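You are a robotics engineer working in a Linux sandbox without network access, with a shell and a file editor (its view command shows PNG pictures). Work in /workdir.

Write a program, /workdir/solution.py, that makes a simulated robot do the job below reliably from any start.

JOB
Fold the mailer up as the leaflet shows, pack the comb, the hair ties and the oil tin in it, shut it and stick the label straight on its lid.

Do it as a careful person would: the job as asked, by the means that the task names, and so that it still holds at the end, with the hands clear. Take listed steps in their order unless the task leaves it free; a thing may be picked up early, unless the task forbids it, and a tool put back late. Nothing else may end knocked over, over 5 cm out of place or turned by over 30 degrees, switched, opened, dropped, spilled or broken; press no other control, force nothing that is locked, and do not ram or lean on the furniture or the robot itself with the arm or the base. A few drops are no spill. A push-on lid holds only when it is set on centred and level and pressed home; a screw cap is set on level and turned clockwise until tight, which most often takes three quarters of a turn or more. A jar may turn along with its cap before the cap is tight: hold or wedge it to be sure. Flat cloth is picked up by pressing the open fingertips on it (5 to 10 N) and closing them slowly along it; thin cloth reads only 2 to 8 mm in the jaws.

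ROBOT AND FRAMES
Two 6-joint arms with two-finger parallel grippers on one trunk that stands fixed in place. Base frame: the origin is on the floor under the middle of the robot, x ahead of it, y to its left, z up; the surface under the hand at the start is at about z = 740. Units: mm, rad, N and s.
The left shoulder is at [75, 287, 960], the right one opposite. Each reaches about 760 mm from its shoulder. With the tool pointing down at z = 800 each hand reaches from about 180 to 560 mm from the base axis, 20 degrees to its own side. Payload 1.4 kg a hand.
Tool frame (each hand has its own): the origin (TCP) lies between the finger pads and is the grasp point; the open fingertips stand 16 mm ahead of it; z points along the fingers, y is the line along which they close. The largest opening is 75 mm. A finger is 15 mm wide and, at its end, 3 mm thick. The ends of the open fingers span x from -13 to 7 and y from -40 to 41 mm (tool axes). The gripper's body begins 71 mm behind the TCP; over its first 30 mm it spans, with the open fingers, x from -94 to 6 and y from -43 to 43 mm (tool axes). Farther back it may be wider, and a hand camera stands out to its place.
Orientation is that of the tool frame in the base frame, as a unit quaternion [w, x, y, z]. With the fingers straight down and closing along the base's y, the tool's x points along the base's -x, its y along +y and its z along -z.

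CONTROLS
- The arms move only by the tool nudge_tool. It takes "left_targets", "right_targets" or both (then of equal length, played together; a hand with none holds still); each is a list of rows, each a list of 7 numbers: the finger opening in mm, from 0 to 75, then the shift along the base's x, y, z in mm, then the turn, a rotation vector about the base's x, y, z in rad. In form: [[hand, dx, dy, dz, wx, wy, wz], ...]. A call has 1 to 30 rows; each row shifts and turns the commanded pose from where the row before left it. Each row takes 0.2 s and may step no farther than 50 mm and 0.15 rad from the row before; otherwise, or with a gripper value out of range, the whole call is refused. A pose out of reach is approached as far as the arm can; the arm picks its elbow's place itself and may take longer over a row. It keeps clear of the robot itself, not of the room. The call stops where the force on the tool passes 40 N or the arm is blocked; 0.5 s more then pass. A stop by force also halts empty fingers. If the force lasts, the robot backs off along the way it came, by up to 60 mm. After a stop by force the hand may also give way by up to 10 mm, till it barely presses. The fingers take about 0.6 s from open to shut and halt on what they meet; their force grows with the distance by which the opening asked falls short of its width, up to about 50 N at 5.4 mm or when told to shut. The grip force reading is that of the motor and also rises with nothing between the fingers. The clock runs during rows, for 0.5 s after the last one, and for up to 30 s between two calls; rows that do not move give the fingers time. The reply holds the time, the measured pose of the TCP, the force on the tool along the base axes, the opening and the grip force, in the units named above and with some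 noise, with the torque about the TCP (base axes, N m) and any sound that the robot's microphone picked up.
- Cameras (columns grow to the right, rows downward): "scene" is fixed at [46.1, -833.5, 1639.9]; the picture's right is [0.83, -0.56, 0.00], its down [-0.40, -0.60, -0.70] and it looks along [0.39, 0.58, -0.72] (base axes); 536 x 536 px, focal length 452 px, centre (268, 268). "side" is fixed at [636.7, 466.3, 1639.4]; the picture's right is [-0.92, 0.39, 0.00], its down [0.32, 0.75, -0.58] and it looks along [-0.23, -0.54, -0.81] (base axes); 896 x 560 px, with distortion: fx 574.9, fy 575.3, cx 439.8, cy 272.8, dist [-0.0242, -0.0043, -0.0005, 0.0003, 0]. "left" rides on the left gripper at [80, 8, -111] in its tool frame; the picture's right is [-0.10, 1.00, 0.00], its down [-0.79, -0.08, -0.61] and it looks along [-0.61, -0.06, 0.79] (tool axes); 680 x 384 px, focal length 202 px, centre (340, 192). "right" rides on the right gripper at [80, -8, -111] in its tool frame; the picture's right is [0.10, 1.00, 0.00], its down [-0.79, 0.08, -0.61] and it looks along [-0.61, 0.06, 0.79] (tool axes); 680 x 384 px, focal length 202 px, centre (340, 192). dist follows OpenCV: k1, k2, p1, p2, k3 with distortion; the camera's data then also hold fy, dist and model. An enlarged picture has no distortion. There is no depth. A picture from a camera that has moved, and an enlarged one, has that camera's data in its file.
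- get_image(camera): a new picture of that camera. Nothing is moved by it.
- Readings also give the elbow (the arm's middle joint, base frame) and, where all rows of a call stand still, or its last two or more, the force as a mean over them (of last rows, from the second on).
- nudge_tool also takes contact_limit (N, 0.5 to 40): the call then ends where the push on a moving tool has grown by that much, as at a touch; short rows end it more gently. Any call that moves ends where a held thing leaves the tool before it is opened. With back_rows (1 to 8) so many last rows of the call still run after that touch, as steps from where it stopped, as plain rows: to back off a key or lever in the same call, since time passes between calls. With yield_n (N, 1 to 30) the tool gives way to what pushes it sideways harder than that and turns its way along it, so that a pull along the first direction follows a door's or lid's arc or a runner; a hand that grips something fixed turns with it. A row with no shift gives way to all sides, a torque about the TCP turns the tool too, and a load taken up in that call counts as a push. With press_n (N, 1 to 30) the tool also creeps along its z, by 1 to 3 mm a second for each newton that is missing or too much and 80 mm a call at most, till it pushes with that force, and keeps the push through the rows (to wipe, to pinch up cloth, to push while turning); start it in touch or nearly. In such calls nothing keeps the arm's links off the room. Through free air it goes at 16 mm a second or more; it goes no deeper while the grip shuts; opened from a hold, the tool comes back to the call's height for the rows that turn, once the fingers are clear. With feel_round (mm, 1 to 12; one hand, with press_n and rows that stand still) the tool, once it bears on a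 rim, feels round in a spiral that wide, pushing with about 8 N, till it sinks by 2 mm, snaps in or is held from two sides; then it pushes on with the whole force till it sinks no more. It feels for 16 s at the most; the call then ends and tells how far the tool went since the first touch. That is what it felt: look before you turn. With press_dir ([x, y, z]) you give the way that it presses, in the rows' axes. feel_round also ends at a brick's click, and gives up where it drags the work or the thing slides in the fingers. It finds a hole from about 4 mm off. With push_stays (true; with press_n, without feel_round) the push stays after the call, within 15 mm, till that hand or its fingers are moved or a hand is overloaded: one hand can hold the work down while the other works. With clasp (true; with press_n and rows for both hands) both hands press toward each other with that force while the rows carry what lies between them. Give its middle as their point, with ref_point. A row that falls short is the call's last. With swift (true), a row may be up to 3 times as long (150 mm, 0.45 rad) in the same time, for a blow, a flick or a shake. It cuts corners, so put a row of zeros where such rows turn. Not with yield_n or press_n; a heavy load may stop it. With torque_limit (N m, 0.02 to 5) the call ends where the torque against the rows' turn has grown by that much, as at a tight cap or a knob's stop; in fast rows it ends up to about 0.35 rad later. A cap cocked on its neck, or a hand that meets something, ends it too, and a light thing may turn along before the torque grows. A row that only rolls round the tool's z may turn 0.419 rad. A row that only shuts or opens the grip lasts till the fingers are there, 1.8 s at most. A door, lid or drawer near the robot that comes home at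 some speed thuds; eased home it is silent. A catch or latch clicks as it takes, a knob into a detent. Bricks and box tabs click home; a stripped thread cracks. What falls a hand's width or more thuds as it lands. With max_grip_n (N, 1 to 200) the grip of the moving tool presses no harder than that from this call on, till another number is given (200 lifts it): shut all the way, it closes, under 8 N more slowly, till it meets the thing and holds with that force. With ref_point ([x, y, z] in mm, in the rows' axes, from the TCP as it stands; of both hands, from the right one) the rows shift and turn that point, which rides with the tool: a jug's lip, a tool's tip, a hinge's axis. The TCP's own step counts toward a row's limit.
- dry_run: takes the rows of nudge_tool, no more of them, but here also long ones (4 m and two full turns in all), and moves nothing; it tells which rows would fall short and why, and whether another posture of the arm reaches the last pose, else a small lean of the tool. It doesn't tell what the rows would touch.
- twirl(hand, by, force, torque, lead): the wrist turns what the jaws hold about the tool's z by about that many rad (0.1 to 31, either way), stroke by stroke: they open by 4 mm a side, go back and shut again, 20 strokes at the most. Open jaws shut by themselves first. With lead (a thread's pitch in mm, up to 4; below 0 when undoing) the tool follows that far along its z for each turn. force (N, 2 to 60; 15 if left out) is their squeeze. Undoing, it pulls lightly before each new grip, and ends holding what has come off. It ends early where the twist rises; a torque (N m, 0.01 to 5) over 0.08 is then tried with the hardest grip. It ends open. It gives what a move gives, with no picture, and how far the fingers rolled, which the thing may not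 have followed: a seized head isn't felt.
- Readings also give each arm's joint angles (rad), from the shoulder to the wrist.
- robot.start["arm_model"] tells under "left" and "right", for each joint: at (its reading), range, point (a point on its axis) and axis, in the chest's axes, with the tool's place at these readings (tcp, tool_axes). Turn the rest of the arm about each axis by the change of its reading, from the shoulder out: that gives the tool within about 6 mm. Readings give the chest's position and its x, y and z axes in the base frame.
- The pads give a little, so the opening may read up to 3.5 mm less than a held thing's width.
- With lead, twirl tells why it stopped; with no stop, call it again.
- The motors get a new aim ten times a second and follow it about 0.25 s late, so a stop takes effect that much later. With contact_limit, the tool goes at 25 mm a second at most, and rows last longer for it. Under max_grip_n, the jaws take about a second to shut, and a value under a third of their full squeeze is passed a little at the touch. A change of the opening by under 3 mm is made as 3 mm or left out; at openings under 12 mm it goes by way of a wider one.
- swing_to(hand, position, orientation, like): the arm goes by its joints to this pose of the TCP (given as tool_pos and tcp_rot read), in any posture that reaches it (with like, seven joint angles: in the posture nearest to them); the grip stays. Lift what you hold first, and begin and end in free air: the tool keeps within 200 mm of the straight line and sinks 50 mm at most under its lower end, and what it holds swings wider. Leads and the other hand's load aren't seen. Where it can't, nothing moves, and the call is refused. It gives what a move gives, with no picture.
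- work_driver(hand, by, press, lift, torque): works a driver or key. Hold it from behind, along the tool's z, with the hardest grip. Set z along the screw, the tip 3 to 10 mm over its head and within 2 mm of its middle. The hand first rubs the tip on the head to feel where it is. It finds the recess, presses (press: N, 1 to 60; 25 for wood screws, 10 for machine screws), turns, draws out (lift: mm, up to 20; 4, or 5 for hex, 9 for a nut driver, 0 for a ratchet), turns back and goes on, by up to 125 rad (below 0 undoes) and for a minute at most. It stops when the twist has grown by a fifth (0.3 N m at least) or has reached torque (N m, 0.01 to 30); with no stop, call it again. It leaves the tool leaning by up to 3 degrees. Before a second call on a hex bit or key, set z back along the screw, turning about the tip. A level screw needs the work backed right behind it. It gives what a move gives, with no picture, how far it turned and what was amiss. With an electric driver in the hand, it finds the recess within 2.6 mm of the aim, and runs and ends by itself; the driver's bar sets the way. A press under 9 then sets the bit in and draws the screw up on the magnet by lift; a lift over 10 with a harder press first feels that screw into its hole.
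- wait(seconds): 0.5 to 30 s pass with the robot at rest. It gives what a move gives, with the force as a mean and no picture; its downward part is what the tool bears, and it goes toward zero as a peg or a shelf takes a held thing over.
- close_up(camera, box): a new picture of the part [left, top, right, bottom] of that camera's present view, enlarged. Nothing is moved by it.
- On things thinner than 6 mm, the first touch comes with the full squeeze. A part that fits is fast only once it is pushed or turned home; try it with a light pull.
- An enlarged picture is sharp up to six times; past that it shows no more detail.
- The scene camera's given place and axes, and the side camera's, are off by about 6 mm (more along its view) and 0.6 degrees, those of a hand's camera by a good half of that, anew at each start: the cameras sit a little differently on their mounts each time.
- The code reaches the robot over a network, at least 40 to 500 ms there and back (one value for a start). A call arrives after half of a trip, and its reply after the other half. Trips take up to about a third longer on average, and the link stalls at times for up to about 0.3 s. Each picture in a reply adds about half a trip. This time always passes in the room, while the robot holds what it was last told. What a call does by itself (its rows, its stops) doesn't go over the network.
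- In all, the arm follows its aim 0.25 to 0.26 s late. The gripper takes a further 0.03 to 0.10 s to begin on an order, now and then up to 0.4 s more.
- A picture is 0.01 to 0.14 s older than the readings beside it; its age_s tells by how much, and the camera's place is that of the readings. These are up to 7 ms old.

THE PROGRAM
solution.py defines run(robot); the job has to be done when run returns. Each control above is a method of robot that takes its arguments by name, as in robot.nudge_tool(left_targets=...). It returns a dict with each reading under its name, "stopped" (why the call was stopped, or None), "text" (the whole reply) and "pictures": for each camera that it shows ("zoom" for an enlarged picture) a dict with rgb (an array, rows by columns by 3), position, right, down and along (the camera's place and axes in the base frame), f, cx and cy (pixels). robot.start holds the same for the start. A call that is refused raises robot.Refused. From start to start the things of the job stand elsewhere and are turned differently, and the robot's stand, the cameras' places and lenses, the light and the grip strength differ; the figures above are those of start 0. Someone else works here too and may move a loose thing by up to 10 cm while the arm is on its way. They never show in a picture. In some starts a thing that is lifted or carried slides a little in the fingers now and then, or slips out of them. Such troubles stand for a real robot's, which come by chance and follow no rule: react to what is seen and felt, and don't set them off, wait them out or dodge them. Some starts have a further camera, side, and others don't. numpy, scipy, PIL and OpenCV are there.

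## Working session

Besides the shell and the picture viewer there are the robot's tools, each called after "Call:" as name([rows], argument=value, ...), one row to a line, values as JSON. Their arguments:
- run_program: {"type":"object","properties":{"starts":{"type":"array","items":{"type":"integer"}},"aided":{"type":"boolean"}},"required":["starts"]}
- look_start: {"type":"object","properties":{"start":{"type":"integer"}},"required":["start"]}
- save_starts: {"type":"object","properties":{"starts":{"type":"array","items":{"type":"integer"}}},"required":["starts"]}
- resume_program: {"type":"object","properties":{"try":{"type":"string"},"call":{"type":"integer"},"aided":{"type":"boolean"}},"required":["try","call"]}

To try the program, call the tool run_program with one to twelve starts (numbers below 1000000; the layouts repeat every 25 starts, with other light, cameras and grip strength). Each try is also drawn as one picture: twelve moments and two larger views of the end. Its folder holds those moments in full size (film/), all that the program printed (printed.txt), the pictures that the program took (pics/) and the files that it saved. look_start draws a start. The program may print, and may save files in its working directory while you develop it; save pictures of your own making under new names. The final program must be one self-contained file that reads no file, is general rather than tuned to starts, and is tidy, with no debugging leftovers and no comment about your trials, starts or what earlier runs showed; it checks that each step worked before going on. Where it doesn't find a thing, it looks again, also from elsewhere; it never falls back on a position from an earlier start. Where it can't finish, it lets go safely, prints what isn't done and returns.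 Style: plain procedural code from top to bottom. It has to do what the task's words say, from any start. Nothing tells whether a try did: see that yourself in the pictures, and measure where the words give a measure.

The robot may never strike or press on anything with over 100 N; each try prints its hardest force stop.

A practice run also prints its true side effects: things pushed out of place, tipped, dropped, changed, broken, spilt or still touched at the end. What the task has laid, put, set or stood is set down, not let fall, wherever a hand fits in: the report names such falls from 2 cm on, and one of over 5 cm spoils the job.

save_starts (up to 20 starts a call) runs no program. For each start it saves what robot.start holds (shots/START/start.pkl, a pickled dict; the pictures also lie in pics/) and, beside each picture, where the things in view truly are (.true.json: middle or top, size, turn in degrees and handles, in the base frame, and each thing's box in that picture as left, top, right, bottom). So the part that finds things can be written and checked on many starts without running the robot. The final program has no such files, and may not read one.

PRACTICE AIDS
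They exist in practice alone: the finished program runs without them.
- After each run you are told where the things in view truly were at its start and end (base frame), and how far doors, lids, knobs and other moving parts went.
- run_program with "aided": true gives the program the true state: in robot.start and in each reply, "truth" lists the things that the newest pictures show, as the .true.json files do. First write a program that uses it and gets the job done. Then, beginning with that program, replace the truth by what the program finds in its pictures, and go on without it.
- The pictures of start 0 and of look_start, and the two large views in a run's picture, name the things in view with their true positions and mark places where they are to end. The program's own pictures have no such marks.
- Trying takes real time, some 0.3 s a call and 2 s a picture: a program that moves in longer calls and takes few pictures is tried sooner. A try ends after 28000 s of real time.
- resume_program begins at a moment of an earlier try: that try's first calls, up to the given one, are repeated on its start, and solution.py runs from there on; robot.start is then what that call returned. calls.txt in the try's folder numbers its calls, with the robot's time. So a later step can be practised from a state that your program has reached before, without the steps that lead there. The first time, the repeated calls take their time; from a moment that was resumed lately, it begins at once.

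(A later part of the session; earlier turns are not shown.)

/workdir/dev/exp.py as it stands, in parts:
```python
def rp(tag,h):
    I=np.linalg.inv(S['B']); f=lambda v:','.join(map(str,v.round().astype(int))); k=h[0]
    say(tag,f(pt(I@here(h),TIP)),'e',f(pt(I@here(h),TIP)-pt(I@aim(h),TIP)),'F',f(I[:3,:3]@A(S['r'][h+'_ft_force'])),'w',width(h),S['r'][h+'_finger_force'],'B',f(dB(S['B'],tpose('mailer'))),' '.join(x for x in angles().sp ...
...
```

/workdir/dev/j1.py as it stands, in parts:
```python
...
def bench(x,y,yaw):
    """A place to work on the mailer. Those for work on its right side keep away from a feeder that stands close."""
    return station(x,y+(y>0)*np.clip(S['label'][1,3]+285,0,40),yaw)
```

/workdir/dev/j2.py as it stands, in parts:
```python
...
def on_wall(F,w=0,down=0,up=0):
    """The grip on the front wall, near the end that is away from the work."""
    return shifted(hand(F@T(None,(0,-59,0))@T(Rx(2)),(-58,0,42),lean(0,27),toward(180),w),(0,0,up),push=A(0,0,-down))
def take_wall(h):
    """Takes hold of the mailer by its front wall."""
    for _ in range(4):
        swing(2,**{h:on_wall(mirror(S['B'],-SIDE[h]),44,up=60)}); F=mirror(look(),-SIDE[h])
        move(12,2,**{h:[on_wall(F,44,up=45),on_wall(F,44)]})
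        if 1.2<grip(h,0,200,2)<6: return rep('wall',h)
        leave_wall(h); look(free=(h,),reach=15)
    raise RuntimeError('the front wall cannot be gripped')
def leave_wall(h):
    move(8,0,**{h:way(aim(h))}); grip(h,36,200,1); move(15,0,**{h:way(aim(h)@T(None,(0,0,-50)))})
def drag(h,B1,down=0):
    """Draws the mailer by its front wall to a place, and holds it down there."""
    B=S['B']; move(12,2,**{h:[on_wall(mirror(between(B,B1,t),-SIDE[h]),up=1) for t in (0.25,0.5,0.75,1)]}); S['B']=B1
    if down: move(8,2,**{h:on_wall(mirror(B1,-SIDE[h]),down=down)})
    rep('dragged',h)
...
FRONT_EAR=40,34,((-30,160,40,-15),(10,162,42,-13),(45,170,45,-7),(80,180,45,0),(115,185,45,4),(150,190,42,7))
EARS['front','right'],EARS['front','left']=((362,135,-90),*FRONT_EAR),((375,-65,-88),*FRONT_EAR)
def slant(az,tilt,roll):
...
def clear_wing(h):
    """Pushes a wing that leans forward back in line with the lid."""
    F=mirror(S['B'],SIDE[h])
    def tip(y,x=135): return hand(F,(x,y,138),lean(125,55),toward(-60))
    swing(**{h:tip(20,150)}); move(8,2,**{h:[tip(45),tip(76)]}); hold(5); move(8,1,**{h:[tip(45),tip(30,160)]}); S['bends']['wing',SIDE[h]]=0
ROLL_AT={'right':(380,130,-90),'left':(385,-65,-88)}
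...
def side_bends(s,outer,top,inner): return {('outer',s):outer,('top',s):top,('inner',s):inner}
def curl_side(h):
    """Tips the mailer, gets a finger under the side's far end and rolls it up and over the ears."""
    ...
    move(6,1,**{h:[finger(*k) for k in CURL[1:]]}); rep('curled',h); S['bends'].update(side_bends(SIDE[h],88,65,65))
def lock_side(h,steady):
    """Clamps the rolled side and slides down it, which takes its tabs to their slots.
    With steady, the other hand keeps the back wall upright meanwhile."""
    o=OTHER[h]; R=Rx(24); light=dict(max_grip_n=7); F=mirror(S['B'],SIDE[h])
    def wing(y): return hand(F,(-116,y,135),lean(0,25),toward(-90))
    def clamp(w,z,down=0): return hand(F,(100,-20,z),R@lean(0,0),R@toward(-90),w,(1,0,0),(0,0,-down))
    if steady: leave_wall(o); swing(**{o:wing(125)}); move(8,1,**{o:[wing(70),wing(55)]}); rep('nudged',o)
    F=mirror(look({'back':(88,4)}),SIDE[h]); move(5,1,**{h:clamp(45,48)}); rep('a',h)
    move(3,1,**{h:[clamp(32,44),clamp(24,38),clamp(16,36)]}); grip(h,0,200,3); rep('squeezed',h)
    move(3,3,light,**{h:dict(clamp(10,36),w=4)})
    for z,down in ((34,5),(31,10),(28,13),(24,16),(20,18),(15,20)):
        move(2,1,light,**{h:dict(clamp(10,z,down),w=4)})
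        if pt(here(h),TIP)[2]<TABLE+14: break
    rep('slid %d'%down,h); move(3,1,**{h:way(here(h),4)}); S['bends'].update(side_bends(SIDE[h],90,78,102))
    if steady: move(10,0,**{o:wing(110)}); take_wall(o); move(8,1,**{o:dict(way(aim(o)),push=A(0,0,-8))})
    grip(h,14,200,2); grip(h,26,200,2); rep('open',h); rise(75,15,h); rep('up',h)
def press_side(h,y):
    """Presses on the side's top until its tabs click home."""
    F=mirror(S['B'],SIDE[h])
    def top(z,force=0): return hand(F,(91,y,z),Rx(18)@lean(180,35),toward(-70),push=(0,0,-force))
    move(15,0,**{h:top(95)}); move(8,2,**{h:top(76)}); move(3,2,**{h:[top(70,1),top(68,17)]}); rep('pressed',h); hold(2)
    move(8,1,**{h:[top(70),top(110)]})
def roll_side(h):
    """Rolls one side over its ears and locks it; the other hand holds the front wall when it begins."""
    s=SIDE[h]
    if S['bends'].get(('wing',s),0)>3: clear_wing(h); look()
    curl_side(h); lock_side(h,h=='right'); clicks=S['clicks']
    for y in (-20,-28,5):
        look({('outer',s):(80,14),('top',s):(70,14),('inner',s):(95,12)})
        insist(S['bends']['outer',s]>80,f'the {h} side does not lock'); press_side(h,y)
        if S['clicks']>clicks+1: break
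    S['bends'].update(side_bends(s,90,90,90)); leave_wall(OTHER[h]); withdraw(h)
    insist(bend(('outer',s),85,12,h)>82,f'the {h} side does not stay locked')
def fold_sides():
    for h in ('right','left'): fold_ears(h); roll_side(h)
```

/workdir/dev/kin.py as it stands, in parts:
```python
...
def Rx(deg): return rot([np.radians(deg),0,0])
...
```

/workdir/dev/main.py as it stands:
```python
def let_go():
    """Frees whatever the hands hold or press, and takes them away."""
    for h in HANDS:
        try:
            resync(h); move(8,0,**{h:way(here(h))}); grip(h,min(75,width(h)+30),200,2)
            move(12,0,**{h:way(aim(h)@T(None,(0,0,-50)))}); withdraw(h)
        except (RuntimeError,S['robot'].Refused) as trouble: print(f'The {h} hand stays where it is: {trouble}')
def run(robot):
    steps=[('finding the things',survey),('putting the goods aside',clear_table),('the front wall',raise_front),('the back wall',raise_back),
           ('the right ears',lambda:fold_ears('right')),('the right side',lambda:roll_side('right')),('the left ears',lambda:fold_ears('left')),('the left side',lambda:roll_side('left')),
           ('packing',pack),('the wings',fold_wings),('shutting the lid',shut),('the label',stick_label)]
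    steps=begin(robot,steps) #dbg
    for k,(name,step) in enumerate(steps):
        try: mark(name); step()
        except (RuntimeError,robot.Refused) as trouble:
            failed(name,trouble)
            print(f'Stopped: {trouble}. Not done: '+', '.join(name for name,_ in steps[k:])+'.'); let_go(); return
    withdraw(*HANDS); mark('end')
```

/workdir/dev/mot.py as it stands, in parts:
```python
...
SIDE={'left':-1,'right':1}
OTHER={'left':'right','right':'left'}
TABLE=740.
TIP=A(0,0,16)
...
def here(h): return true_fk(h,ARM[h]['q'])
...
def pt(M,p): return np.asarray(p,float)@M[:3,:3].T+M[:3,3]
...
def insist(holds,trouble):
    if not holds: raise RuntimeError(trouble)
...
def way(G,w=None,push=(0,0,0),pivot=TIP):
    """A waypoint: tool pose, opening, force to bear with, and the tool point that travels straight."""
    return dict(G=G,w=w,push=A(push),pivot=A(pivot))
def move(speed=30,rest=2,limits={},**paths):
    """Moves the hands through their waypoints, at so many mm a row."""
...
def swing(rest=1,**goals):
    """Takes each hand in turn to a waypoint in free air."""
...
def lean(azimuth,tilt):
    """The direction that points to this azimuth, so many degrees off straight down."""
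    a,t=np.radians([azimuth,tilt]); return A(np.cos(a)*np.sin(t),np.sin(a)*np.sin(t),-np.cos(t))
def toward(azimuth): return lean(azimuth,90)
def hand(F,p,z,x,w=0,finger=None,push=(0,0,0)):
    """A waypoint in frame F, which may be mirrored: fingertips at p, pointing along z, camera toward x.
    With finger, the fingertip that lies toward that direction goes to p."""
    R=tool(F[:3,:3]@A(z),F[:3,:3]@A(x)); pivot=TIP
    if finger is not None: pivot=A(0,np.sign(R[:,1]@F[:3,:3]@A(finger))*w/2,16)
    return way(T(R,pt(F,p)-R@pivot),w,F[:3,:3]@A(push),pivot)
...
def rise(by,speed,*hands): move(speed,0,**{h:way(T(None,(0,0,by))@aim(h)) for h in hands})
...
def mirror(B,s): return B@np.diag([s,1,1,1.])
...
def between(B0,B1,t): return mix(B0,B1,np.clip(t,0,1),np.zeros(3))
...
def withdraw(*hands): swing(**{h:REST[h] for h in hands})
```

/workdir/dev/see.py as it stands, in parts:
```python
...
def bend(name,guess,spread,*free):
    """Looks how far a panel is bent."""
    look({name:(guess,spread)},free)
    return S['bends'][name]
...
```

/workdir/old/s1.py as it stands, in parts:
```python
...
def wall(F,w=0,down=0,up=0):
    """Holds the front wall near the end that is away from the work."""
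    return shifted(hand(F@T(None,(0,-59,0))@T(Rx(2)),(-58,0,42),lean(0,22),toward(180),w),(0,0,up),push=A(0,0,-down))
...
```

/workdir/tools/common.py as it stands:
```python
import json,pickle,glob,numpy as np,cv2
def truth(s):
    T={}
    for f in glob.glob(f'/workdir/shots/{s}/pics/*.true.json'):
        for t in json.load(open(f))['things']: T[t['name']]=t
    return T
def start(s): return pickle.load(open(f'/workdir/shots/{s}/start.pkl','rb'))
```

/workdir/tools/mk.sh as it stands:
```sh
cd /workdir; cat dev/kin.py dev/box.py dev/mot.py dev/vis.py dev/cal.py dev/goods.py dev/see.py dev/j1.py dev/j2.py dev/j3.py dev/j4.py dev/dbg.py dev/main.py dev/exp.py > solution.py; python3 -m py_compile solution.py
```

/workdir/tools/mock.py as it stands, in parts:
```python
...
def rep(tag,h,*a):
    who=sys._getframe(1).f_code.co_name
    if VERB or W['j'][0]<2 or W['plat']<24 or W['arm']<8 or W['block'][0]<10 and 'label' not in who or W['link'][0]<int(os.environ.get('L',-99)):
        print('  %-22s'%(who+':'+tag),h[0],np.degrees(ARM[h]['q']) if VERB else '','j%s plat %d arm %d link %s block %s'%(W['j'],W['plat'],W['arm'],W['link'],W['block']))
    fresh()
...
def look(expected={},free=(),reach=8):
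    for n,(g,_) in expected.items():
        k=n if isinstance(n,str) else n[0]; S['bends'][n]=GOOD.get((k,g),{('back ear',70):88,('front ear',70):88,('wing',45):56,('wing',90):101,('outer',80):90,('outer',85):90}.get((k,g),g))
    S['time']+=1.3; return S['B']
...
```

```bash
cd /workdir
cat tools/mock.py; cat dev/j3.py
```

```text
import sys,os; sys.path.insert(0,'/workdir/tools'); os.chdir('/tmp')
from common import *
exec(open('/workdir/solution.py').read())
np.set_printoptions(suppress=True,linewidth=200,precision=0)
VERB=os.environ.get('V'); W={}
PART=['tip']*10+['body']*3+['stalk']*2+['cam']+['motor']*2+['link']*7
def fresh(): W.update(j=(99,),plat=999,arm=999,link=(999,),block=(999,))
def say(*a):
    if VERB or a[0] in('IK short','route','FAILED') or os.environ.get('S') and a[0]=='slide': print('  ',*a)
def play(tracks,rest=2,**k):
    for h,t in tracks.items():
        a=ARM[h]; Q=A([x[0] for x in t]); m=np.degrees(np.minimum(Q-a['lo'],a['hi']-Q)).min(0)
        W['j']=min(W['j'],(round(m.min()),h[0],int(m.argmin())+1)); g=k.get('max_grip_n',200); who=sys._getframe(2).f_code.co_name
        a.update(q=Q[-1],qd=Q[-1],w=t[-1][1],push=t[-1][2],pivot=t[-1][3])
        if who=='take_up' and t[-1][1]==0: S['w']=SIZES[sys._getframe(2).f_locals['name']][1]
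        elif t[-1][1]>3 and h=='left': S['w']=0
        S['r'][h+'_width']=max(t[-1][1],50 if g==13 else 2.5,S.get('w',0)*(h=='left')); S['time']+=0.2*(len(t)+rest)/len(tracks)+.7
        ld=a['load']; a['load']=[]; C,r=spheres(h,Q,a['w']); a['load']=ld; o=OTHER[h]; D,s=spheres(o,ARM[o]['q'][None],ARM[o]['w'])
        W['plat']=min(W['plat'],(distance(C,[PLATFORM])-r).min())
        if len(tracks)==1: W['arm']=min(W['arm'],((np.linalg.norm(C[:,:,None]-D[0],axis=-1)-s).min(-1)-r).min())
        for n,b in [(n,(S['B']@panel_frame(n,S['bends']),(*p[3].min(0),0),(*p[3].max(0),3))) for n,p in PANELS.items()]+[('table',(np.eye(4),(-999,-999,0),(1999,999,740)))]:
            d=(distance(C,[b])-r)[:,10:].min(0); W['link']=min(W['link'],(round(d.min()),h[0],PART[10+d.argmin()],nm(n)))
        for n,b in zip(('feeder','label','leaflet'),S['blocks']):
            d=(distance(C,[b])-r).min(0); W['block']=min(W['block'],(round(d.min()),h[0],PART[d.argmin()],n))
    return True
def rep(tag,h,*a):
    who=sys._getframe(1).f_code.co_name
    if VERB or W['j'][0]<2 or W['plat']<24 or W['arm']<8 or W['block'][0]<10 and 'label' not in who or W['link'][0]<int(os.environ.get('L',-99)):
        print('  %-22s'%(who+':'+tag),h[0],np.degrees(ARM[h]['q']) if VERB else '','j%s plat %d arm %d link %s block %s'%(W['j'],W['plat'],W['arm'],W['link'],W['block']))
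    fresh()
GOOD={('front',18):24,('front',48):54,('front',80):88,('back',35):42,('back',78):86,('flap',45):50,('lid',70):91,('flap',80):88}
def look(expected={},free=(),reach=8):
    for n,(g,_) in expected.items():
        k=n if isinstance(n,str) else n[0]; S['bends'][n]=GOOD.get((k,g),{('back ear',70):88,('front ear',70):88,('wing',45):56,('wing',90):101,('outer',80):90,('outer',85):90}.get((k,g),g))
    S['time']+=1.3; return S['B']
def find(name,near=None,free=()): return near if near is not None else S['goods'][name]
def hold(s): S['time']+=s
def trim(*a,**k): pass
def mark(*a): pass
def label_truth(*a): pass
def snaps(*a): return []
def see_label(F): return np.eye(4)
def to_end(): S['B']=station(393,-30,-55); S['bends']={**UP,'lid':90,'flap':90,**side_bends(1,90,90,90),**side_bends(-1,90,90,90),**{(n,s):90 for n in ('wing','front ear','back ear') for s in (1,-1)}}
def goods_truth(*a): pass
_ps=press_side
def press_side(h,y): _ps(h,y); S['clicks']+=2
def init(s):
    class R: start=globals()['start'](s); Refused=KeyError
    S.clear(); setup(R); t=truth(s); P=lambda n:station(*t[n]['centre'][:2],t[n]['yaw']); S['B']=P('mailer'); S['time']=0
    for h in HANDS: q,e=solve(h,REST[h]['G']); ARM[h].update(q=q,qd=q)
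    S['goods']={n:P(n) for n in GOODS}; find_feeder(P('label')); fresh()
if __name__=='__main__':
    names=sys.argv[1].split(',')
    for s in map(int,sys.argv[2:]):
        init(s); t0=time.process_time(); print('layout',s)
        try:
            for n in names: eval(n if '(' in n else n+'()')
        except RuntimeError as e: print('  FAILED',e,[f.name for f in traceback.extract_tb(e.__traceback__)][1:])
        if VERB or os.environ.get('S'): print('  cpu %.0f time %.0f'%(time.process_time()-t0,S['time']),[np.r_[F[:2,3],heading(F[:3,0])] for F in S['goods'].values()])
def in_mailer(F):
    x,y,_=pt(np.linalg.inv(S['B']),F[:3,3]); return abs(x)<85 and abs(y)<58
def set_in(name):
    """Carries the thing in the left hand into the mailer and sets it down. Tells whether it stayed in the hand so long."""
    h='left'; _,(x,y),roll=GOODS[name]; length,breadth,_=SIZES[name]
    def at(y,z,roll,w=None,push=0): return dict(hand(S['B'],(x+2,y,z),Rx(-roll)@lean(0,TILTS[0]),toward(180),push=(0,0,-push)),w=w)
    ARM[h]['load']=[(*(TIP+Ry(TILTS[0])@A(k*(length-breadth)/2,0,0)),breadth/2) for k in (-1,1)]
    swing(2,left=at(-5,110,0)); ARM[h]['load']=[]
    if not holds_thing(name): grip(h,75); return False
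    look(); move(12,1,left=[at(-5,80,0),at(y,40,roll)]); move(5,2,left=[at(y,12,roll),at(y,10,roll,push=2)]); rep('set',h)
    grip(h,breadth+7,200,2); move(6,1,left=at(y,32,roll))
    if name=='comb':
        move(8,3,left=at(-26,32,8,0)); move(6,1,left=at(-26,11,8)); move(5,2,left=[at(-16,11,4),at(17,11,-10)]); rep('pushed',h); move(8,0,left=at(5,25,-5))
    move(15,0,left=[at(-5,80,0),at(-5,130,0,75)])
    return True
def pack():
    """Puts the goods into the mailer, side by side."""
    bring('right',station(360,40,-42)); leave_wall('right'); withdraw('right'); look(free=('right',))
    for name,(_,place,_) in GOODS.items():
        for _ in range(4):
            if in_mailer(S['goods'][name]): break
            if not take_up(name,TILTS[:1]): park(name)
            elif set_in(name): S['goods'][name]=S['B']@T(None,(*place,0)); goods_truth(name)
            else: S['goods'][name]=find(name)
        insist(in_mailer(S['goods'][name]),f'the {name} is not in the mailer')
UP={'front':90,'back':90}
def crease(h,name,p,z,x,top,seconds):
    """Pinches a panel of the upright lid and bends it about its crease. Tells whether it got hold of it."""
    F=mirror(S['B'],SIDE[h]); own=(name[0],SIDE[h]) if name!='flap' else name; rest=S['bends'].get(own,0)
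    lid={**UP,'back':S['bends']['back'],'lid':S['bends'].get('lid',0)}
    def pinch(a,w=0,out=0): return hand(F@panel_frame(name,{**lid,name:a}),A(*p,1.5)-unit(z)*out,z,x,w)
    swing(**{h:pinch(rest,44,55)}); move(10,2,**{h:pinch(rest,44)}); got=1.2<grip(h,0,200,2)<6; rep('pinch',h)
    if got:
        lid={**UP,'lid':-1}; move(9,2,**{h:[pinch(a) for a in np.linspace(rest,top,8)[1:]]}); hold(seconds); rep('held',h)
        rest=0.58*top; move(12,1,**{h:[pinch(a) for a in np.linspace(top,rest,4)[1:]]})
    grip(h,30,200,1); move(14,0,**{h:pinch(rest,30,55)}); rep('off',h)
def flatten_wing(h):
    """Sweeps a half-bent wing round with one finger and squeezes it flat on the lid."""
    F=mirror(S['B'],SIDE[h])
    def finger(a,w,out=0,force=0):
        M=panel_frame(('wing',1),{**UP,'lid':-1,('wing',1):a})
        return hand(F,pt(M,(131,188,-1))+(out,0,0),lean(180,64),toward(0),w,(0,-1,0),M[:3,2]*force)
    first=min(55,S['bends']['wing',SIDE[h]]-3)
    swing(**{h:finger(first,60,45)}); move(10,1,**{h:finger(first,60,8)}); rep('at',h)
    move(6,1,**{h:[finger(a,w,0,force) for a,w,force in ((70,60,1),(90,60,2),(110,58,2.5),(130,50,2.5),(145,38,2))]}); rep('swept',h)
    move(3,3,**{h:finger(162,22,0,1)}); hold(7); rep('flat',h)
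    move(8,1,**{h:[finger(150,40),finger(125,54),finger(100,60),finger(85,60,10),finger(85,60,50)]}); rep('off',h)
def fold_wings():
    """Folds both wings of the lid past square, so that they go inside the walls."""
    for h,place in (('left',(365,-60,-85)),('right',(365,70,-90))):
        bring(OTHER[h],bench(*place),14); name='wing',SIDE[h]; angle=bend(name,S['bends'].get(name,0),6,h)
        for _ in range(5):
            if angle<40: crease(h,('wing',1),(125,193),(-.87,-.5,0),(0,-1,0),100,5); angle=bend(name,45,20,h)
            elif angle<92: flatten_wing(h); angle=bend(name,90,16,h)
            else: break
        insist(angle>86,f'the {h} wing will not stay folded'); leave_wall(OTHER[h])
def on_side(F,z,force=0,out=0): return hand(F,(91+out,-14,z),Rx(35)@lean(180,33),toward(-90),push=(0,0,-force))
def pin():
    """Pins the mailer with the right hand on the top of its right side."""
    swing(2,right=on_side(S['B'],110,0,10)); B=look()
    move(8,2,right=on_side(B,76)); move(3,2,right=[on_side(B,70,1),on_side(B,68,22)]); rep('anchor','right')
def tuck_in():
    """Brings the lid down between the left hand's fingers, with the flap bent under, and presses it home."""
    h='left'; F=mirror(look(),-1)
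    def span(lid,flap,b,a,over,off,force,down=0):
        bends={**UP,'lid':lid,'flap':flap}; L,M=panel_frame('lid',bends),panel_frame('flap',bends)
        rear,front=pt(L,(5,238.6-a,-over)),pt(M,(5,238.6+b,-off)); y=unit(rear-front)
        return hand(F,front,np.cross(y,(1,0,0))*.8-(.6,0,0),(1,0,0),min(75,np.linalg.norm(rear-front)),-y,M[:3,2]*force-(0,0,down))
    lid,flap=S['bends'].get('lid',0),S['bends']['flap']+2
    swing(left=shifted(span(lid,flap,38,10,22,8,0),(0,0,40))); move(10,1,left=span(lid,flap,38,10,22,4,0)); rep('at',h)
    for k in ((15,64,38,15,16,0,1.2),(26,80,38,22,12,0,2.8),(34,98,38,28,8,0,4.2),(38,113,38,30,6,0,5)): move(4,2,left=span(max(k[0],lid),max(k[1],flap),*k[2:]))
    rep('bent',h); hold(4)
    for k in ((52,114,38,30,3,0,4.6),(63,114,38,30,0,0,4.6),(72,112,38,30,-2,0,4.4),(76,102,30,30,0,14,0,1),(82,95,30,30,0,30,0,2)): move(4,2,left=span(*k)); rep('shut %d %d'%k[:2],h)
    move(8,0,right=[on_side(S['B'],70),on_side(S['B'],110,0,30)])
    move(4,2,left=[span(90,90,30,30,0,34,0,3),span(90,90,30,30,0,34,0,12)]); hold(8); rep('home',h); lift_off(h); withdraw(*HANDS)
def shut():
    """Folds the flap and shuts the lid with it inside."""
    for _ in range(3):
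        bring('right',station(393,-30,-55)); leave_wall('right'); pin()
        for _ in range(3):
            if bend('flap',S['bends'].get('flap',0),15,'left')>40: break
            crease('left','flap',(55,274),(-.57,-.82,0),(1,-1,0),88,6); S['bends']['flap']=45
        insist(S['bends']['flap']>35,'the flap will not stay folded'); tuck_in()
        look({'lid':(70,20),'flap':(80,15)},HANDS)
        if S['bends']['lid']>86: return
    raise RuntimeError('the lid will not stay shut')
```

```bash
cd /workdir && python3 - <<'EOF'
s=open('/workdir/dev/j2.py').read()
a=s.index('def lock_side'); b=s.index('def press_side'); c=s.index('def roll_side'); d=s.index('def fold_sides')
s=s[:a]+'''def astride(F,w,z,down=0,out=0):
    """The fingers on either side of the rolled side, with the outer one at its wall."""
    return hand(F,(100+out,-20,z),Rx(24)@lean(0,0),Rx(24)@toward(-90),w,(1,0,0),(0,0,-down))
def curl_again(h):
    """Rolls a side that has sprung open back over the ears."""
    F=mirror(S['B'],SIDE[h]); swing(**{h:astride(F,66,125,out=50)})
    move(6,1,**{h:[astride(F,66,z,down,out) for z,down,out in ((90,0,49),(72,1,47),(58,2,38),(48,2,26))]}); rp('again',h)
    S['bends'].update(side_bends(SIDE[h],88,65,65))
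def behind_wing(F,y): return hand(F,(-116,y,135),lean(0,25),toward(-90))
def lock_side(h):
    """Shuts the hand low on the rolled side and draws it down, which takes its tabs into their slots.
    If they don't click, the back wall sags: the other hand then lets go and pushes it upright. Tells whether it did."""
    o=OTHER[h]; F=mirror(look(),SIDE[h]); home=S['clicks']+2
    move(5,1,**{h:astride(F,45,48)}); rp('a',h)
    move(3,2,**{h:[astride(F,34,40,3),astride(F,30,22,6),astride(F,28,11,6)]}); rp('low',h)
    move(2,3,**{h:[astride(F,16,11,5),dict(astride(F,10,11,4),w=5)]}); rp('squeezed',h)
    for stroke in range(3):
        move(3,1,**{h:astride(F,11,13)}); move(4,2,**{h:astride(F,11,34)}); rp('eased',h)
        if stroke==1: leave_wall(o); swing(**{o:behind_wing(F,125)}); move(8,1,**{o:[behind_wing(F,70),behind_wing(F,55)]}); rp('nudged',h)
        move(3,3,**{h:dict(astride(F,10,34),w=7.7)})
        for z,down in ((30,8),(26,14),(22,18),(16,22)):
            if S['clicks']>=home or pt(here(h),TIP)[2]<TABLE+12: break
            move(2,1,**{h:dict(astride(F,10,z,down),w=7.7)})
        rp('slid %d'%down,h); move(3,1,**{h:way(here(h),7.7)})
        if S['clicks']>=home: break
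    move(6,2,**{h:[astride(F,24,24,out=7),astride(F,70,30,out=40)]}); rise(65,15,h); rp('risen',h)
    return stroke>0
'''+s[b:c]+'''def roll_side(h):
    """Rolls one side over its ears and locks it; the other hand holds the front wall when it begins."""
    s=SIDE[h]; o=OTHER[h]; home=S['clicks']+2
    if S['bends'].get(('wing',s),0)>3: clear_wing(h); look()
    curl_side(h)
    for _ in range(3):
        let_go=lock_side(h)
        if S['clicks']>=home: S['bends'].update(side_bends(s,90,90,90)); look()
        else: S['bends'].update(side_bends(s,70,60,70)); look({('outer',s):(70,16),('top',s):(60,14),('inner',s):(75,14)})
        for y in (-20,5,-28) if S['bends']['outer',s]>80 else ():
            press_side(h,y)
            if S['clicks']>=home: break
        if let_go: move(10,0,**{o:behind_wing(mirror(S['B'],s),110)})
        if S['clicks']>=home: break
        if let_go: take_wall(o); drag(o,bench(*ROLL_AT[h]),12)
        look({('outer',s):(70,16),('top',s):(60,14),('inner',s):(75,14)}); curl_again(h); let_go=False
    insist(S['clicks']>=home,f'the {h} side does not lock'); S['bends'].update({'back':90,**side_bends(s,90,90,90)})
    if not let_go: leave_wall(o)
    withdraw(h); insist(bend(('outer',s),85,12,h)>82,f'the {h} side does not stay locked')
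'''+s[d:]
s=s.replace('let_go','nudged')
s=s.replace('''B=S['B']; move(12,2,**{h:[on_wall(mirror(between(B,B1,t),-SIDE[h]),up=1) for t in (0.25,0.5,0.75,1)]}); S['B']=B1
    if down: move(8,2,**{h:on_wall(mirror(B1,-SIDE[h]),down=down)})''','''B=S['B']; move(12,3,**{h:[on_wall(mirror(between(B,B1,t),-SIDE[h]),up=5) for t in (0,0.25,0.5,0.75,1)]}); S['B']=B1
    move(4,2,**{h:[on_wall(mirror(B1,-SIDE[h]),down=force) for force in (0,down)]})''')
open('/workdir/dev/j2.py','w').write(s)
s=open('/workdir/dev/dbg.py').read()
s+=open('/workdir/dev/exp.py').read().split('def roll_side')[0]
open('/workdir/dev/dbg.py','w').write(s)
s=open('/workdir/tools/mock.py').read()
s=s.replace("_ps=press_side\n","def rp(tag,h): rep(tag,h)\n_ps=press_side\n").replace("('outer',80):90,","('outer',70):90,")
open('/workdir/tools/mock.py','w').write(s)
EOF
echo > dev/exp.py; sh tools/mk.sh
sed -i "s/EARS\['front','right'\],EARS\['front','left'\]=((362,135,-90),\*FRONT_EAR),((375,-65,-88),\*FRONT_EAR)/ROLL_AT={'right':(378,130,-90),'left':(385,-65,-88)}\nEARS.update({('front',h):(ROLL_AT[h],*FRONT_EAR) for h in HANDS})/; /^ROLL_AT={'right':(380/d" dev/j2.py; sh tools/mk.sh; V=1 python3 tools/mock.py 'clear_table,raise_front,raise_back,fold_sides' 13 | sed -n '/take_wall/,$p' | grep -vE 'pull_back|overbend|anchor' | cut -c1-150 | awk '!s[$0]++' | tail -48
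```

```text
  drag:dragged           r [ 42.  39.  95.  42.  63. -86.] j(32, 'r', 6) plat 129 arm 220 link (49, 'r', 'cam', 'frontE+') block (82, 'r', 'cam', 'lab
  take_wall:wall         l [ 43.   6. 147.  -0.  88.  -9.] j(10, 'r', 4) plat 17 arm 259 link (51, 'l', 'cam', 'frontE-') block (48, 'r', 'tip', 'labe
  drag:dragged           l [  -1.   15.  133.   38.   64. -108.] j(10, 'l', 6) plat 20 arm 297 link (-16, 'l', 'body', 'wing-') block (305, 'l', 'tip'
  sweep_ear:at           r [ 33.  45. 129. -44.  43. -91.] j(22, 'r', 6) plat 129 arm 191 link (26, 'r', 'cam', 'table') block (18, 'r', 'cam', 'label
  sweep_ear:held         r [ 62.  45. 109. -21. 109. -23.] j(22, 'r', 6) plat 63 arm 44 link (22, 'r', 'cam', 'inner+') block (56, 'r', 'cam', 'label'
  sweep_ear:off          r [ 48.  38. 143. -61.  69. -66.] j(26, 'r', 4) plat 56 arm 50 link (7, 'r', 'cam', 'table') block (116, 'r', 'cam', 'label')
  drag:dragged           l [  6.  11. 139.  25.  63. -83.] j(10, 'l', 6) plat 80 arm 173 link (42, 'l', 'cam', 'frontE-') block (52, 'r', 'tip', 'labe
  sweep_ear:at           r [ 54.  25. 132. -15.  80. -28.] j(23, 'r', 4) plat 52 arm 104 link (64, 'r', 'cam', 'table') block (119, 'r', 'tip', 'feede
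  sweep_ear:held         r [ 46.  43.  98.  11.  57. -38.] j(44, 'r', 3) plat 78 arm 50 link (25, 'r', 'motor', 'flap') block (127, 'r', 'cam', 'label
  sweep_ear:off          r [ 39.  31. 118.  -2.  58. -40.] j(55, 'r', 5) plat 147 arm 54 link (27, 'r', 'motor', 'flap') block (113, 'r', 'cam', 'labe
  curl_side:tipped       l [ -1.  12. 138.  28.  54. -91.] j(17, 'r', 4) plat 110 arm 140 link (47, 'l', 'motor', 'flap') block (98, 'r', 'cam', 'labe
  curl_side:under        r [ 21.  35. 141. -40.  53.  24.] j(23, 'r', 4) plat 66 arm 269 link (29, 'r', 'cam', 'table') block (53, 'r', 'tip', 'label'
  curl_side:down         r [ 21.  35. 141. -40.  53.  24.] j(30, 'l', 6) plat 110 arm 245 link (45, 'l', 'motor', 'flap') block (360, 'l', 'motor', 'l
  curl_side:curled       r [ 57.  46.  82.  37. 112.  54.] j(34, 'r', 3) plat 44 arm 44 link (34, 'r', 'cam', 'table') block (73, 'r', 'tip', 'label')
  rp:a                   r [ 56.  49.  75.  42. 110.  54.] j(46, 'r', 4) plat 50 arm 37 link (60, 'r', 'motor', 'flap') block (241, 'r', 'tip', 'label
  rp:low                 r [ 55.  51.  81.  34. 110.  53.] j(47, 'r', 4) plat 50 arm 36 link (37, 'r', 'body', 'inner+') block (226, 'r', 'tip', 'labe
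  rp:squeezed            r [ 55.  50.  84.  32. 109.  52.] j(54, 'r', 4) plat 50 arm 37 link (37, 'r', 'body', 'inner+') block (218, 'r', 'tip', 'labe
  rp:eased               r [ 55.  47.  82.  36. 109.  52.] j(52, 'r', 4) plat 50 arm 44 link (39, 'r', 'body', 'inner+') block (219, 'r', 'tip', 'labe
  rp:slid 22             r [ 55.  49.  84.  33. 109.  52.] j(52, 'r', 4) plat 50 arm 46 link (42, 'r', 'body', 'inner+') block (219, 'r', 'tip', 'labe
  rp:nudged              r [ 55.  47.  82.  36. 109.  52.] j(5, 'l', 4) plat 110 arm 51 link (45, 'l', 'motor', 'flap') block (284, 'l', 'tip', 'leafl
  rp:slid 22             r [ 55.  49.  84.  33. 109.  52.] j(52, 'r', 4) plat 50 arm 139 link (42, 'r', 'body', 'inner+') block (219, 'r', 'tip', 'lab
  rp:eased               r [ 55.  47.  82.  36. 109.  52.] j(52, 'r', 4) plat 50 arm 139 link (39, 'r', 'body', 'inner+') block (219, 'r', 'tip', 'lab
  rp:risen               r [ 54.  40.  80.  45. 109.  52.] j(43, 'r', 4) plat 50 arm 139 link (42, 'r', 'body', 'inner+') block (213, 'r', 'tip', 'lab
  press_side:pressed     r [ 44.  33. 110.   1.  76.  35.] j(50, 'r', 4) plat 77 arm 176 link (49, 'r', 'body', 'wing+') block (190, 'r', 'tip', 'labe
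  take_wall:wall         r [ 56.  42.  91.  23.  77. -32.] j(10, 'l', 4) plat 77 arm 110 link (49, 'r', 'body', 'wing+') block (122, 'r', 'tip', 'labe
  drag:dragged           r [ 22.  19. 127.  28.  64. -82.] j(36, 'r', 6) plat 111 arm 113 link (30, 'r', 'motor', 'flap') block (74, 'r', 'cam', 'feed
  sweep_ear:at           l [  14.   38.  132.  -22.   33. -102.] j(8, 'l', 6) plat 163 arm 182 link (19, 'l', 'cam', 'table') block (253, 'l', 'tip', 
  sweep_ear:held         l [ 45.  34. 139. -47.  90. -30.] j(18, 'l', 6) plat 94 arm 57 link (19, 'l', 'cam', 'inner-') block (195, 'l', 'tip', 'label
  sweep_ear:off          l [ 35.  22. 152. -42.  74. -54.] j(23, 'l', 3) plat 94 arm 58 link (20, 'l', 'cam', 'inner-') block (196, 'l', 'tip', 'label
  drag:dragged           r [ 27.  17. 132.  18.  66. -63.] j(17, 'l', 4) plat 88 arm 136 link (30, 'r', 'motor', 'flap') block (75, 'r', 'cam', 'feede
  sweep_ear:at           l [ 40.  13. 149. -19.  73. -37.] j(19, 'l', 3) plat 53 arm 104 link (64, 'l', 'cam', 'table') block (274, 'l', 'tip', 'label
  sweep_ear:held         l [ 34.  32. 116.   9.  53. -48.] j(27, 'l', 3) plat 80 arm 50 link (11, 'l', 'motor', 'flap') block (185, 'l', 'tip', 'label
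  sweep_ear:off          l [ 25.  22. 131.   1.  52. -54.] j(44, 'l', 3) plat 148 arm 54 link (15, 'l', 'motor', 'flap') block (188, 'l', 'tip', 'labe
  curl_side:tipped       r [ 20.  15. 135.  15.  57. -68.] j(17, 'l', 4) plat 95 arm 131 link (35, 'r', 'motor', 'flap') block (102, 'r', 'cam', 'feed
  curl_side:under        l [  1.  31. 144. -26.  42.   5.] j(31, 'l', 3) plat 60 arm 190 link (29, 'l', 'cam', 'table') block (273, 'l', 'tip', 'leafl
  curl_side:down         l [  1.  31. 144. -26.  42.   5.] j(41, 'r', 3) plat 120 arm 245 link (35, 'r', 'motor', 'flap') block (102, 'r', 'cam', 'fee
  curl_side:curled       l [ 48.  30. 110.  23. 110.  47.] j(30, 'l', 3) plat 48 arm 44 link (34, 'l', 'cam', 'table') block (181, 'l', 'tip', 'label'
  rp:a                   l [ 47.  33. 104.  27. 108.  47.] j(61, 'l', 4) plat 54 arm 37 link (39, 'l', 'motor', 'flap') block (172, 'l', 'tip', 'label
  rp:low                 l [ 46.  37. 108.  19. 108.  46.] j(62, 'l', 4) plat 54 arm 39 link (37, 'l', 'body', 'inner-') block (169, 'l', 'tip', 'labe
  rp:squeezed            l [ 45.  35. 110.  17. 107.  45.] j(65, 'l', 3) plat 53 arm 44 link (37, 'l', 'body', 'inner-') block (171, 'l', 'tip', 'labe
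  rp:eased               l [ 45.  32. 109.  22. 107.  45.] j(65, 'l', 3) plat 53 arm 51 link (37, 'l', 'motor', 'flap') block (177, 'l', 'tip', 'label
  rp:slid 22             l [ 45.  35. 110.  18. 107.  45.] j(65, 'l', 3) plat 53 arm 53 link (37, 'l', 'motor', 'flap') block (178, 'l', 'tip', 'label
  rp:nudged              l [ 45.  32. 109.  22. 107.  45.] j(8, 'r', 4) plat 120 arm 57 link (36, 'r', 'motor', 'flap') block (15, 'r', 'motor', 'leaf
  rp:slid 22             l [ 45.  35. 110.  18. 107.  45.] j(65, 'l', 3) plat 53 arm 141 link (37, 'l', 'motor', 'flap') block (178, 'l', 'tip', 'labe
  rp:eased               l [ 45.  32. 109.  22. 107.  45.] j(65, 'l', 3) plat 53 arm 141 link (37, 'l', 'motor', 'flap') block (177, 'l', 'tip', 'labe
  rp:risen               l [ 44.  24. 106.  33. 107.  44.] j(55, 'l', 4) plat 53 arm 141 link (36, 'l', 'motor', 'flap') block (178, 'l', 'tip', 'labe
  press_side:pressed     l [ 31.  22. 126.  -2.  70.  26.] j(49, 'l', 3) plat 78 arm 177 link (37, 'l', 'body', 'wing-') block (219, 'l', 'tip', 'labe
  cpu 10 time 763 [array([555., 455.,  10.]), array([345., 455.,  10.]), array([435., 455.,  10.])]
```

```bash
cd /workdir && sed -i 's/(-58,0,42),lean(0,27),toward(180),w)/(-58,0,42),lean(0,22),toward(180),w)/' dev/j2.py && cat > dev/exp.py <<'EOF'
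_rs=roll_side
def roll_side(h):
    if h=='right': drag('left',bench(*ROLL_AT[h]),14); look()
    _rs(h)
EOF
sh tools/mk.sh; cat opt.json
```

```text
{"halt":1,"run":"074_start113","from":"the right side","forces":[8,5,12]}
```

Call:
resume_program(try="074_start113", call=380, aided=true)

```text
start 113: the program ran to its end; ended at 1065 s after 197 calls; force stops 0; side effects: kit box front is still touched; kit box right inner is still touched; picture: runs/077_start113/film.png
truly, at the start (base frame, mm): mailer middle [308.0, 137.0, 741.0], turned -122.0 degrees; comb middle [667.0, 275.0, 748.0], turned -27.0 degrees; mailer inside top [311.0, 135.0, 743.0], turned -122.0 degrees; hair ties middle [625.0, 391.0, 748.0], turned 176.0 degrees; oil tin middle [351.0, 429.0, 749.0], turned -60.0 degrees; label middle [506.0, -213.0, 815.0], turned -126.0 degrees; mailer right outer wall middle [237.0, 26.0, 741.0], turned to -0.0 degrees (shut 90.0, open 0.0); mailer right wall top middle [218.0, -4.0, 741.0], turned to 0.0 degrees (shut 90.0, open 0.0); mailer right back ear middle [319.0, -14.0, 741.0], turned to 0.0 degrees (shut 90.0, open 0.0); mailer right inner wall middle [199.0, -34.0, 741.0], turned to 0.0 degrees (shut 90.0, open 0.0); mailer right front ear middle [166.0, 83.0, 741.0], turned to -0.0 degrees (shut 90.0, open 0.0); mailer left front ear middle [297.0, 288.0, 741.0], turned to -0.0 degrees (shut 90.0, open 0.0); mailer back wall middle [385.0, 88.0, 741.0], turned to -0.0 degrees (shut 90.0, open 0.0); mailer right lid wing middle [401.0, -55.0, 741.0], turned to 0.0 degrees (shut 90.0, open 0.0); mailer front wall middle [231.0, 186.0, 741.0], turned to 0.0 degrees (shut 90.0, open 0.0); mailer left outer wall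 middle [378.0, 247.0, 741.0], turned to -0.0 degrees (shut 90.0, open 0.0)
truly, at the end (base frame, mm): mailer middle [367.0, 163.0, 742.0], turned -91.0 degrees; comb middle [549.0, 449.0, 748.0], turned 10.0 degrees; mailer inside top [371.0, 163.0, 743.0], turned -91.0 degrees; hair ties middle [322.0, 451.0, 748.0], turned -145.0 degrees; oil tin middle [423.0, 452.0, 749.0], turned -72.0 degrees; label middle [506.0, -213.0, 815.0], turned -126.0 degrees; mailer right inner wall middle [366.0, 38.0, 799.0], turned to 73.7 degrees (shut 90.0, open 0.0); mailer right front ear middle [332.0, 66.0, 774.0], turned to 86.1 degrees (shut 90.0, open 0.0); mailer right wall top middle [365.0, 10.0, 781.0], turned to 46.2 degrees (shut 90.0, open 0.0); mailer right outer wall middle [366.0, 37.0, 760.0], turned to 33.8 degrees (shut 90.0, open 0.0); mailer left front ear middle [302.0, 284.0, 772.0], turned to -14.0 degrees (shut 90.0, open 0.0); mailer front wall middle [307.0, 163.0, 774.0], turned to 88.0 degrees (shut 90.0, open 0.0); mailer right back ear middle [401.0, 66.0, 775.0], turned to 87.9 degrees (shut 90.0, open 0.0); mailer left outer wall middle [369.0, 294.0, 742.0], turned to 0.0 degrees (shut 90.0, open 0.0); mailer right lid wing middle [434.0, 51.0, 864.0], turned to 0.8 degrees (shut 90.0, open 0.0); mailer left wall top middle [369.0, 329.0, 742.0], turned to 0.5 degrees (shut 90.0, open 0.0)
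truly, parts that move: mailer right outer wall turns from 90 (shut) to 0 (open) degrees: -0 at the start, -0 to 90.4 on the way, 33.8 at the end; mailer right wall top turns from 90 (shut) to 0 (open) degrees: 0 at the start, -0.3 to 68 on the way, 46.2 at the end; mailer right back ear turns from 90 (shut) to 0 (open) degrees: 0 at the start, 0 to 138.4 on the way, 87.9 at the end; mailer right inner wall turns from 90 (shut) to 0 (open) degrees: 0 at the start, 0 to 121.1 on the way, 73.7 at the end; mailer right front ear turns from 90 (shut) to 0 (open) degrees: -0 at the start, -0 to 132.3 on the way, 86.1 at the end; mailer left front ear turns from 90 (shut) to 0 (open) degrees: -0 at the start, -14.6 to -0 on the way, -14 at the end; mailer back wall turns from 90 (shut) to 0 (open) degrees: -0 at the start, -0 to 88.6 on the way, 85.1 at the end; mailer right lid wing turns from 90 (shut) to 0 (open) degrees: 0 at the start, 0 to 1 on the way, 0.8 at the end
```

```bash
cd /workdir; python3 tools/log.py 077 'MARK' | cut -c1-165 | head -90
```

```text
== 077_start113
380/681 MARK the right side cpu 0 15:00:44
382/688 dragged l [-61 -62 41] e [-3 -1 -1] F [-3 0 18] w 2.5 o [0 0 2] B [-1 1 0] bw=78 fw=88 lbe=-13 lfe=-14 llw=8 rfe=88
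387/692 tipped l [-66 -60 48] e [-3 0 0] F [1 -2 5] w 2.5 o [0 0 2] B [-2 1 0] bw=78 fw=89 lbe=-13 lfe=-14 llw=8 low=6 rfe=88
389/700 under r [222 -24 15] e [2 0 -3] F [3 -2 2] w 11.8 o [-4 0 0] B [-4 1 0] bw=78 fw=88 lbe=-12 lfe=-15 low=6 rfe=88
390/702 down r [220 -24 15] e [0 0 -2] F [2 -2 1] w 11.8 o [-7 -1 -1] B [-4 1 -1] bw=78 fw=88 lbe=-12 lfe=-15 rfe=88 riw=6 row=10 rwt=6
394/702 LOOK36 scrilesi r8 n959 s0.88 b1.0 mv [-5 0 0] err [-1 -1 1] outer+ 10(0)/10 top+ 5(2)/6 inner+ 7(2)/6
396/715 curled r [93 -26 48] e [9 0 -1] F [0 0 4] w 66.7 o [-7 0 0] B [1 1 0] fw=88 lfe=-14 rbe=95 rfe=90 riw=60 row=90 rwt=66
400/715 LOOK37 scrilesi r8 n698 s0.83 b1.0 mv [0 0 0] err [-1 -1 0] backE+ 88(1)/95
401/719 a 80,-23,46 e 2,-3,-2 F 3,-3,1 w 45.0 1.5 B 1,1,0 bw=80 fw=88 riw=61 row=90 rwt=64
402/724 STOPPED stopped in row 17 (right hand): the held thing left the tool; the commanded pose is now th
403/725 low 88,-24,4 e 2,-4,-7 F -2,2,2 w 27.6 5.5 B 1,1,0 bw=81 fw=88 riw=104 row=90 rwt=59
404/728 squeezed 97,-24,4 e 2,-4,-7 F -3,3,1 w 8.7 25.5 B 1,1,0 bw=82 fw=87 riw=119 row=90 rwt=61
406/732 eased 96,-22,27 e 1,-2,-7 F 0,0,-4 w 11.5 1.6 B 1,2,0 bw=82 fw=88 riw=120 row=90 rwt=57
411/740 slid 22 99,-26,3 e 4,-6,-13 F 1,-1,21 w 9.0 13.1 B 1,2,0 bw=83 fw=88 riw=112 row=90 rwt=68
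414/748 eased 96,-21,25 e 2,-1,-9 F -1,1,-3 w 10.5 2.2 B 1,2,0 bw=83 fw=88 riw=120 row=90 rwt=59
420/764 nudged 100,-22,32 e 5,-2,-2 F -1,-1,-2 w 10.8 3.9 B 4,-7,4 fw=88 lid=4 riw=119 row=90 rwt=60
425/773 slid 22 102,-27,5 e 7,-7,-11 F 1,1,22 w 9.6 16.1 B 4,-6,2 bw=83 fw=88 lid=4 riw=116 row=90 rwt=64
428/780 eased 100,-24,28 e 6,-4,-6 F 0,0,-3 w 10.8 1.9 B 6,-5,2 bw=87 fw=88 riw=117 row=90 rwt=62
430/784 slid 14 109,-29,5 e 14,-9,-25 F 1,0,4 w 9.6 12.2 B 12,-8,1 bw=87 fw=88 riw=118 row=90 rwt=62
433/792 risen 101,-18,96 e -4,2,1 F 0,0,0 w 69.8 0.0 B 4,-5,2 fw=88 riw=71 row=52 rwt=37
437/792 LOOK38 scrilesi r8 n978 s0.88 b1.0 mv [3 -5 2] err [-1 0 0] outer+ 51(0)/52 top+ 43(3)/37 inner+ 66(3)/71
443/803 LOOK39 scrilesi r8 n917 s0.89 b1.0 mv [0 0 0] err [-1 0 0] top+ 43(2)/37
445/809 wall l [-59 -61 41] e [-1 -1 -1] F [-2 0 5] w 2.5 o [-2 1 3] B [1 0 0] fw=88 lfe=-14 rbe=88 rfe=88 riw=71 row=52 rwt=37
447/814 dragged l [-61 -61 40] e [-3 -1 -2] F [-1 0 15] w 2.5 o [-2 1 4] B [1 1 0] fw=88 lfe=-14 rbe=88 rfe=88 riw=71 row=52 rwt=37
451/814 LOOK40 scrilesi r8 n798 s0.86 b1.0 mv [1 0 0] err [-2 -1 0] outer+ 52(0)/52 top+ 42(4)/37 inner+ 67(4)/71
453/823 again 98,-22,66 e 5,-2,18 F 7,-4,10 w 65.4 0.0 B 2,1,0 fw=88 riw=83 row=64 rwt=35
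457/823 LOOK41 scrilesi r8 n624 s0.74 b1.1 mv [0 0 0] err [-1 -1 0] frontE+ 92(3)/123 backE+ 88(3)/138 outer+ 86(2)/65 top+ 66(3)/35 inner+ 65(3)/83
458/827 a 85,-20,51 e 8,0,3 F 4,-1,1 w 45.0 0.1 B 1,1,0 bw=88 fw=88 riw=88 row=83 rwt=41
459/831 low 90,-27,2 e 4,-7,-9 F 0,0,7 w 27.9 0.2 B 1,1,0 bw=88 fw=88 riw=109 row=89 rwt=55
460/834 squeezed 97,-26,4 e 2,-6,-7 F -3,2,1 w 8.7 31.1 B 1,1,0 bw=88 fw=88 riw=120 row=90 rwt=59
462/838 eased 95,-24,27 e 1,-4,-7 F 1,0,-4 w 10.8 1.2 B 1,1,0 fw=88 riw=120 row=90 rwt=57
467/846 slid 22 100,-30,17 e 5,-10,1 F 3,-1,29 w 8.1 49.9 B 1,1,0 fw=88 riw=120 row=90 rwt=59
470/853 eased 96,-20,28 e 1,0,-6 F 0,-1,-3 w 11.5 1.1 B 1,1,0 bw=88 fw=88 riw=120 row=90 rwt=56
475/868 nudged 96,-21,34 e 1,-1,0 F -1,-1,-1 w 11.5 1.5 B 1,-4,3 fw=88 riw=120 row=90 rwt=57
480/876 slid 22 100,-26,1 e 5,-6,-15 F 0,1,20 w 9.0 12.3 B 3,-3,1 bw=88 fw=88 lid=2 riw=113 row=90 rwt=67
483/884 eased 101,-23,28 e 6,-3,-6 F 1,0,-2 w 10.8 1.9 B 7,-4,1 bw=89 fw=88 riw=116 row=90 rwt=63
485/887 slid 14 107,-29,8 e 12,-9,-22 F 1,-1,2 w 9.3 14.4 B 11,-8,0 bw=89 fw=88 riw=116 row=90 rwt=64
488/894 risen 101,-19,96 e -4,1,1 F 0,0,-1 w 70.4 0.1 B 5,-5,1 fw=88 riw=72 row=52 rwt=37
492/894 LOOK42 scrilesi r8 n1016 s0.91 b1.0 mv [4 -5 1] err [-1 0 0] outer+ 52(0)/52 top+ 42(3)/37 inner+ 69(3)/72
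501/914 wall l [-60 -61 41] e [-2 -1 -1] F [-1 1 4] w 2.5 o [-2 1 4] B [0 0 -1] fw=88 lfe=-14 rbe=88 rfe=88 riw=72 row=52 rwt=37
503/918 dragged l [-60 -61 40] e [-2 -1 -2] F [0 -1 16] w 2.5 o [-2 2 5] B [3 -1 -1] fw=88 lfe=-14 rbe=88 rfe=88 riw=72 row=52 rwt=37
507/918 LOOK44 scrilesi r8 n795 s0.86 b1.0 mv [2 -2 -1] err [-1 0 1] outer+ 51(0)/52 top+ 50(3)/37 inner+ 61(3)/72
509/927 again 100,-23,67 e 7,-3,19 F 7,-4,11 w 66.0 0.0 B 1,0,-1 fw=88 riw=84 row=62 rwt=34
513/927 LOOK45 scrilesi r8 n622 s0.73 b1.0 mv [0 0 0] err [-1 0 1] frontE+ 92(3)/132 backE+ 88(3)/137 outer+ 88(1)/63 top+ 65(3)/34 inner+ 65(3)/84
514/931 a 89,-19,67 e 11,1,19 F 8,-3,8 w 45.0 0.0 B 1,0,-1 fw=88 riw=83 row=63 rwt=35
515/936 low 87,-18,60 e 1,2,49 F 5,-5,30 w 28.5 3.2 B 1,1,-1 fw=88 riw=77 row=63 rwt=41
516/938 squeezed 91,-16,65 e -4,4,54 F 3,-3,22 w 5.9 3.8 B 1,1,-1 fw=88 riw=74 row=66 rwt=43
518/942 eased 89,-15,67 e -5,5,33 F 4,-2,7 w 10.8 1.1 B 1,1,-1 fw=88 riw=74 row=66 rwt=43
522/948 STOPPED stopped in row 4 (right hand): the arm was blocked; the commanded pose is now the measured
523/950 STOPPED stopped in row 4 (right hand): the arm was blocked; the commanded pose is now the measured
524/953 STOPPED stopped in row 4 (right hand): the arm was blocked; the commanded pose is now the measured
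525/958 STOPPED stopped in row 22 (right hand): the arm was blocked; the commanded pose is now the measure
526/960 STOPPED stopped in row 6 (right hand): the arm was blocked; the commanded pose is now the measured
527/962 STOPPED stopped in row 6 (right hand): the arm was blocked; the commanded pose is now the measured
527/962 slid 22 90,-16,66 e 0,0,0 F 0,-1,7 w 8.4 0.3 B 0,1,-1 fw=88 riw=71 row=66 rwt=46
530/971 eased 89,-14,67 e -5,6,33 F 3,-3,11 w 10.8 1.3 B 0,1,0 fw=88 riw=71 row=66 rwt=46
535/985 nudged 88,-14,67 e -7,6,33 F 3,-2,7 w 10.8 0.6 B -1,-1,1 fw=88 lid=4 riw=71 row=66 rwt=46
538/990 STOPPED stopped in row 4 (right hand): the arm was blocked (hand on something outside); the comman
541/996 slid 22 86,-16,66 e -9,4,50 F -1,-1,13 w 8.1 0.2 B -2,-2,2 fw=88 lid=3 riw=72 row=67 rwt=45
544/1007 eased 49,16,124 e -46,36,90 F -1,-1,-2 w 10.8 0.0 B -2,-4,2 bw=88 riw=72 rwt=38
549/1016 slid 22 85,-16,68 e -10,4,52 F -1,1,14 w 7.8 0.3 B -2,-5,1 fw=88 riw=81 row=46 rwt=40
552/1026 risen 58,19,184 e -47,39,89 F 0,0,-2 w 70.4 0.1 B 3,-8,0 bw=87 riw=72
556/1026 LOOK46 scrilesi r8 n877 s0.89 b1.1 mv [2 -8 1] err [-1 0 1] outer+ 45(0) top+ 40(4) inner+ 71(4)/72
559/1039 RESYNC 10.9
567/1048 wall l [-58 -60 42] e [0 1 0] F [-1 0 4] w 2.5 o [-45 39 93] B [1 2 -1] bw=86 fw=88 lbe=-12 lfe=-14 riw=72
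569/1053 dragged l [-59 -62 41] e [-1 -1 -1] F [0 -1 16] w 2.5 o [-45 39 94] B [3 -1 -1] bw=85 fw=88 lbe=-12 lfe=-14 riw=72
573/1053 LOOK48 scrilesi r8 n663 s0.86 b1.1 mv [2 -2 -1] err [-1 0 1] outer+ 45(0) top+ 41(4) inner+ 70(4)/72
574/1057 RESYNC 101.4
577/1065 again 117,-24,43 e 24,-4,-4 F 7,-3,4 w 66.7 1.5 B 1,0,-1 fw=88 riw=74 row=34 rwt=46
577/1065 FAILED the right side the right side does not lock ['<lambda>', 'roll_side', 'roll_side', 'insist']
```

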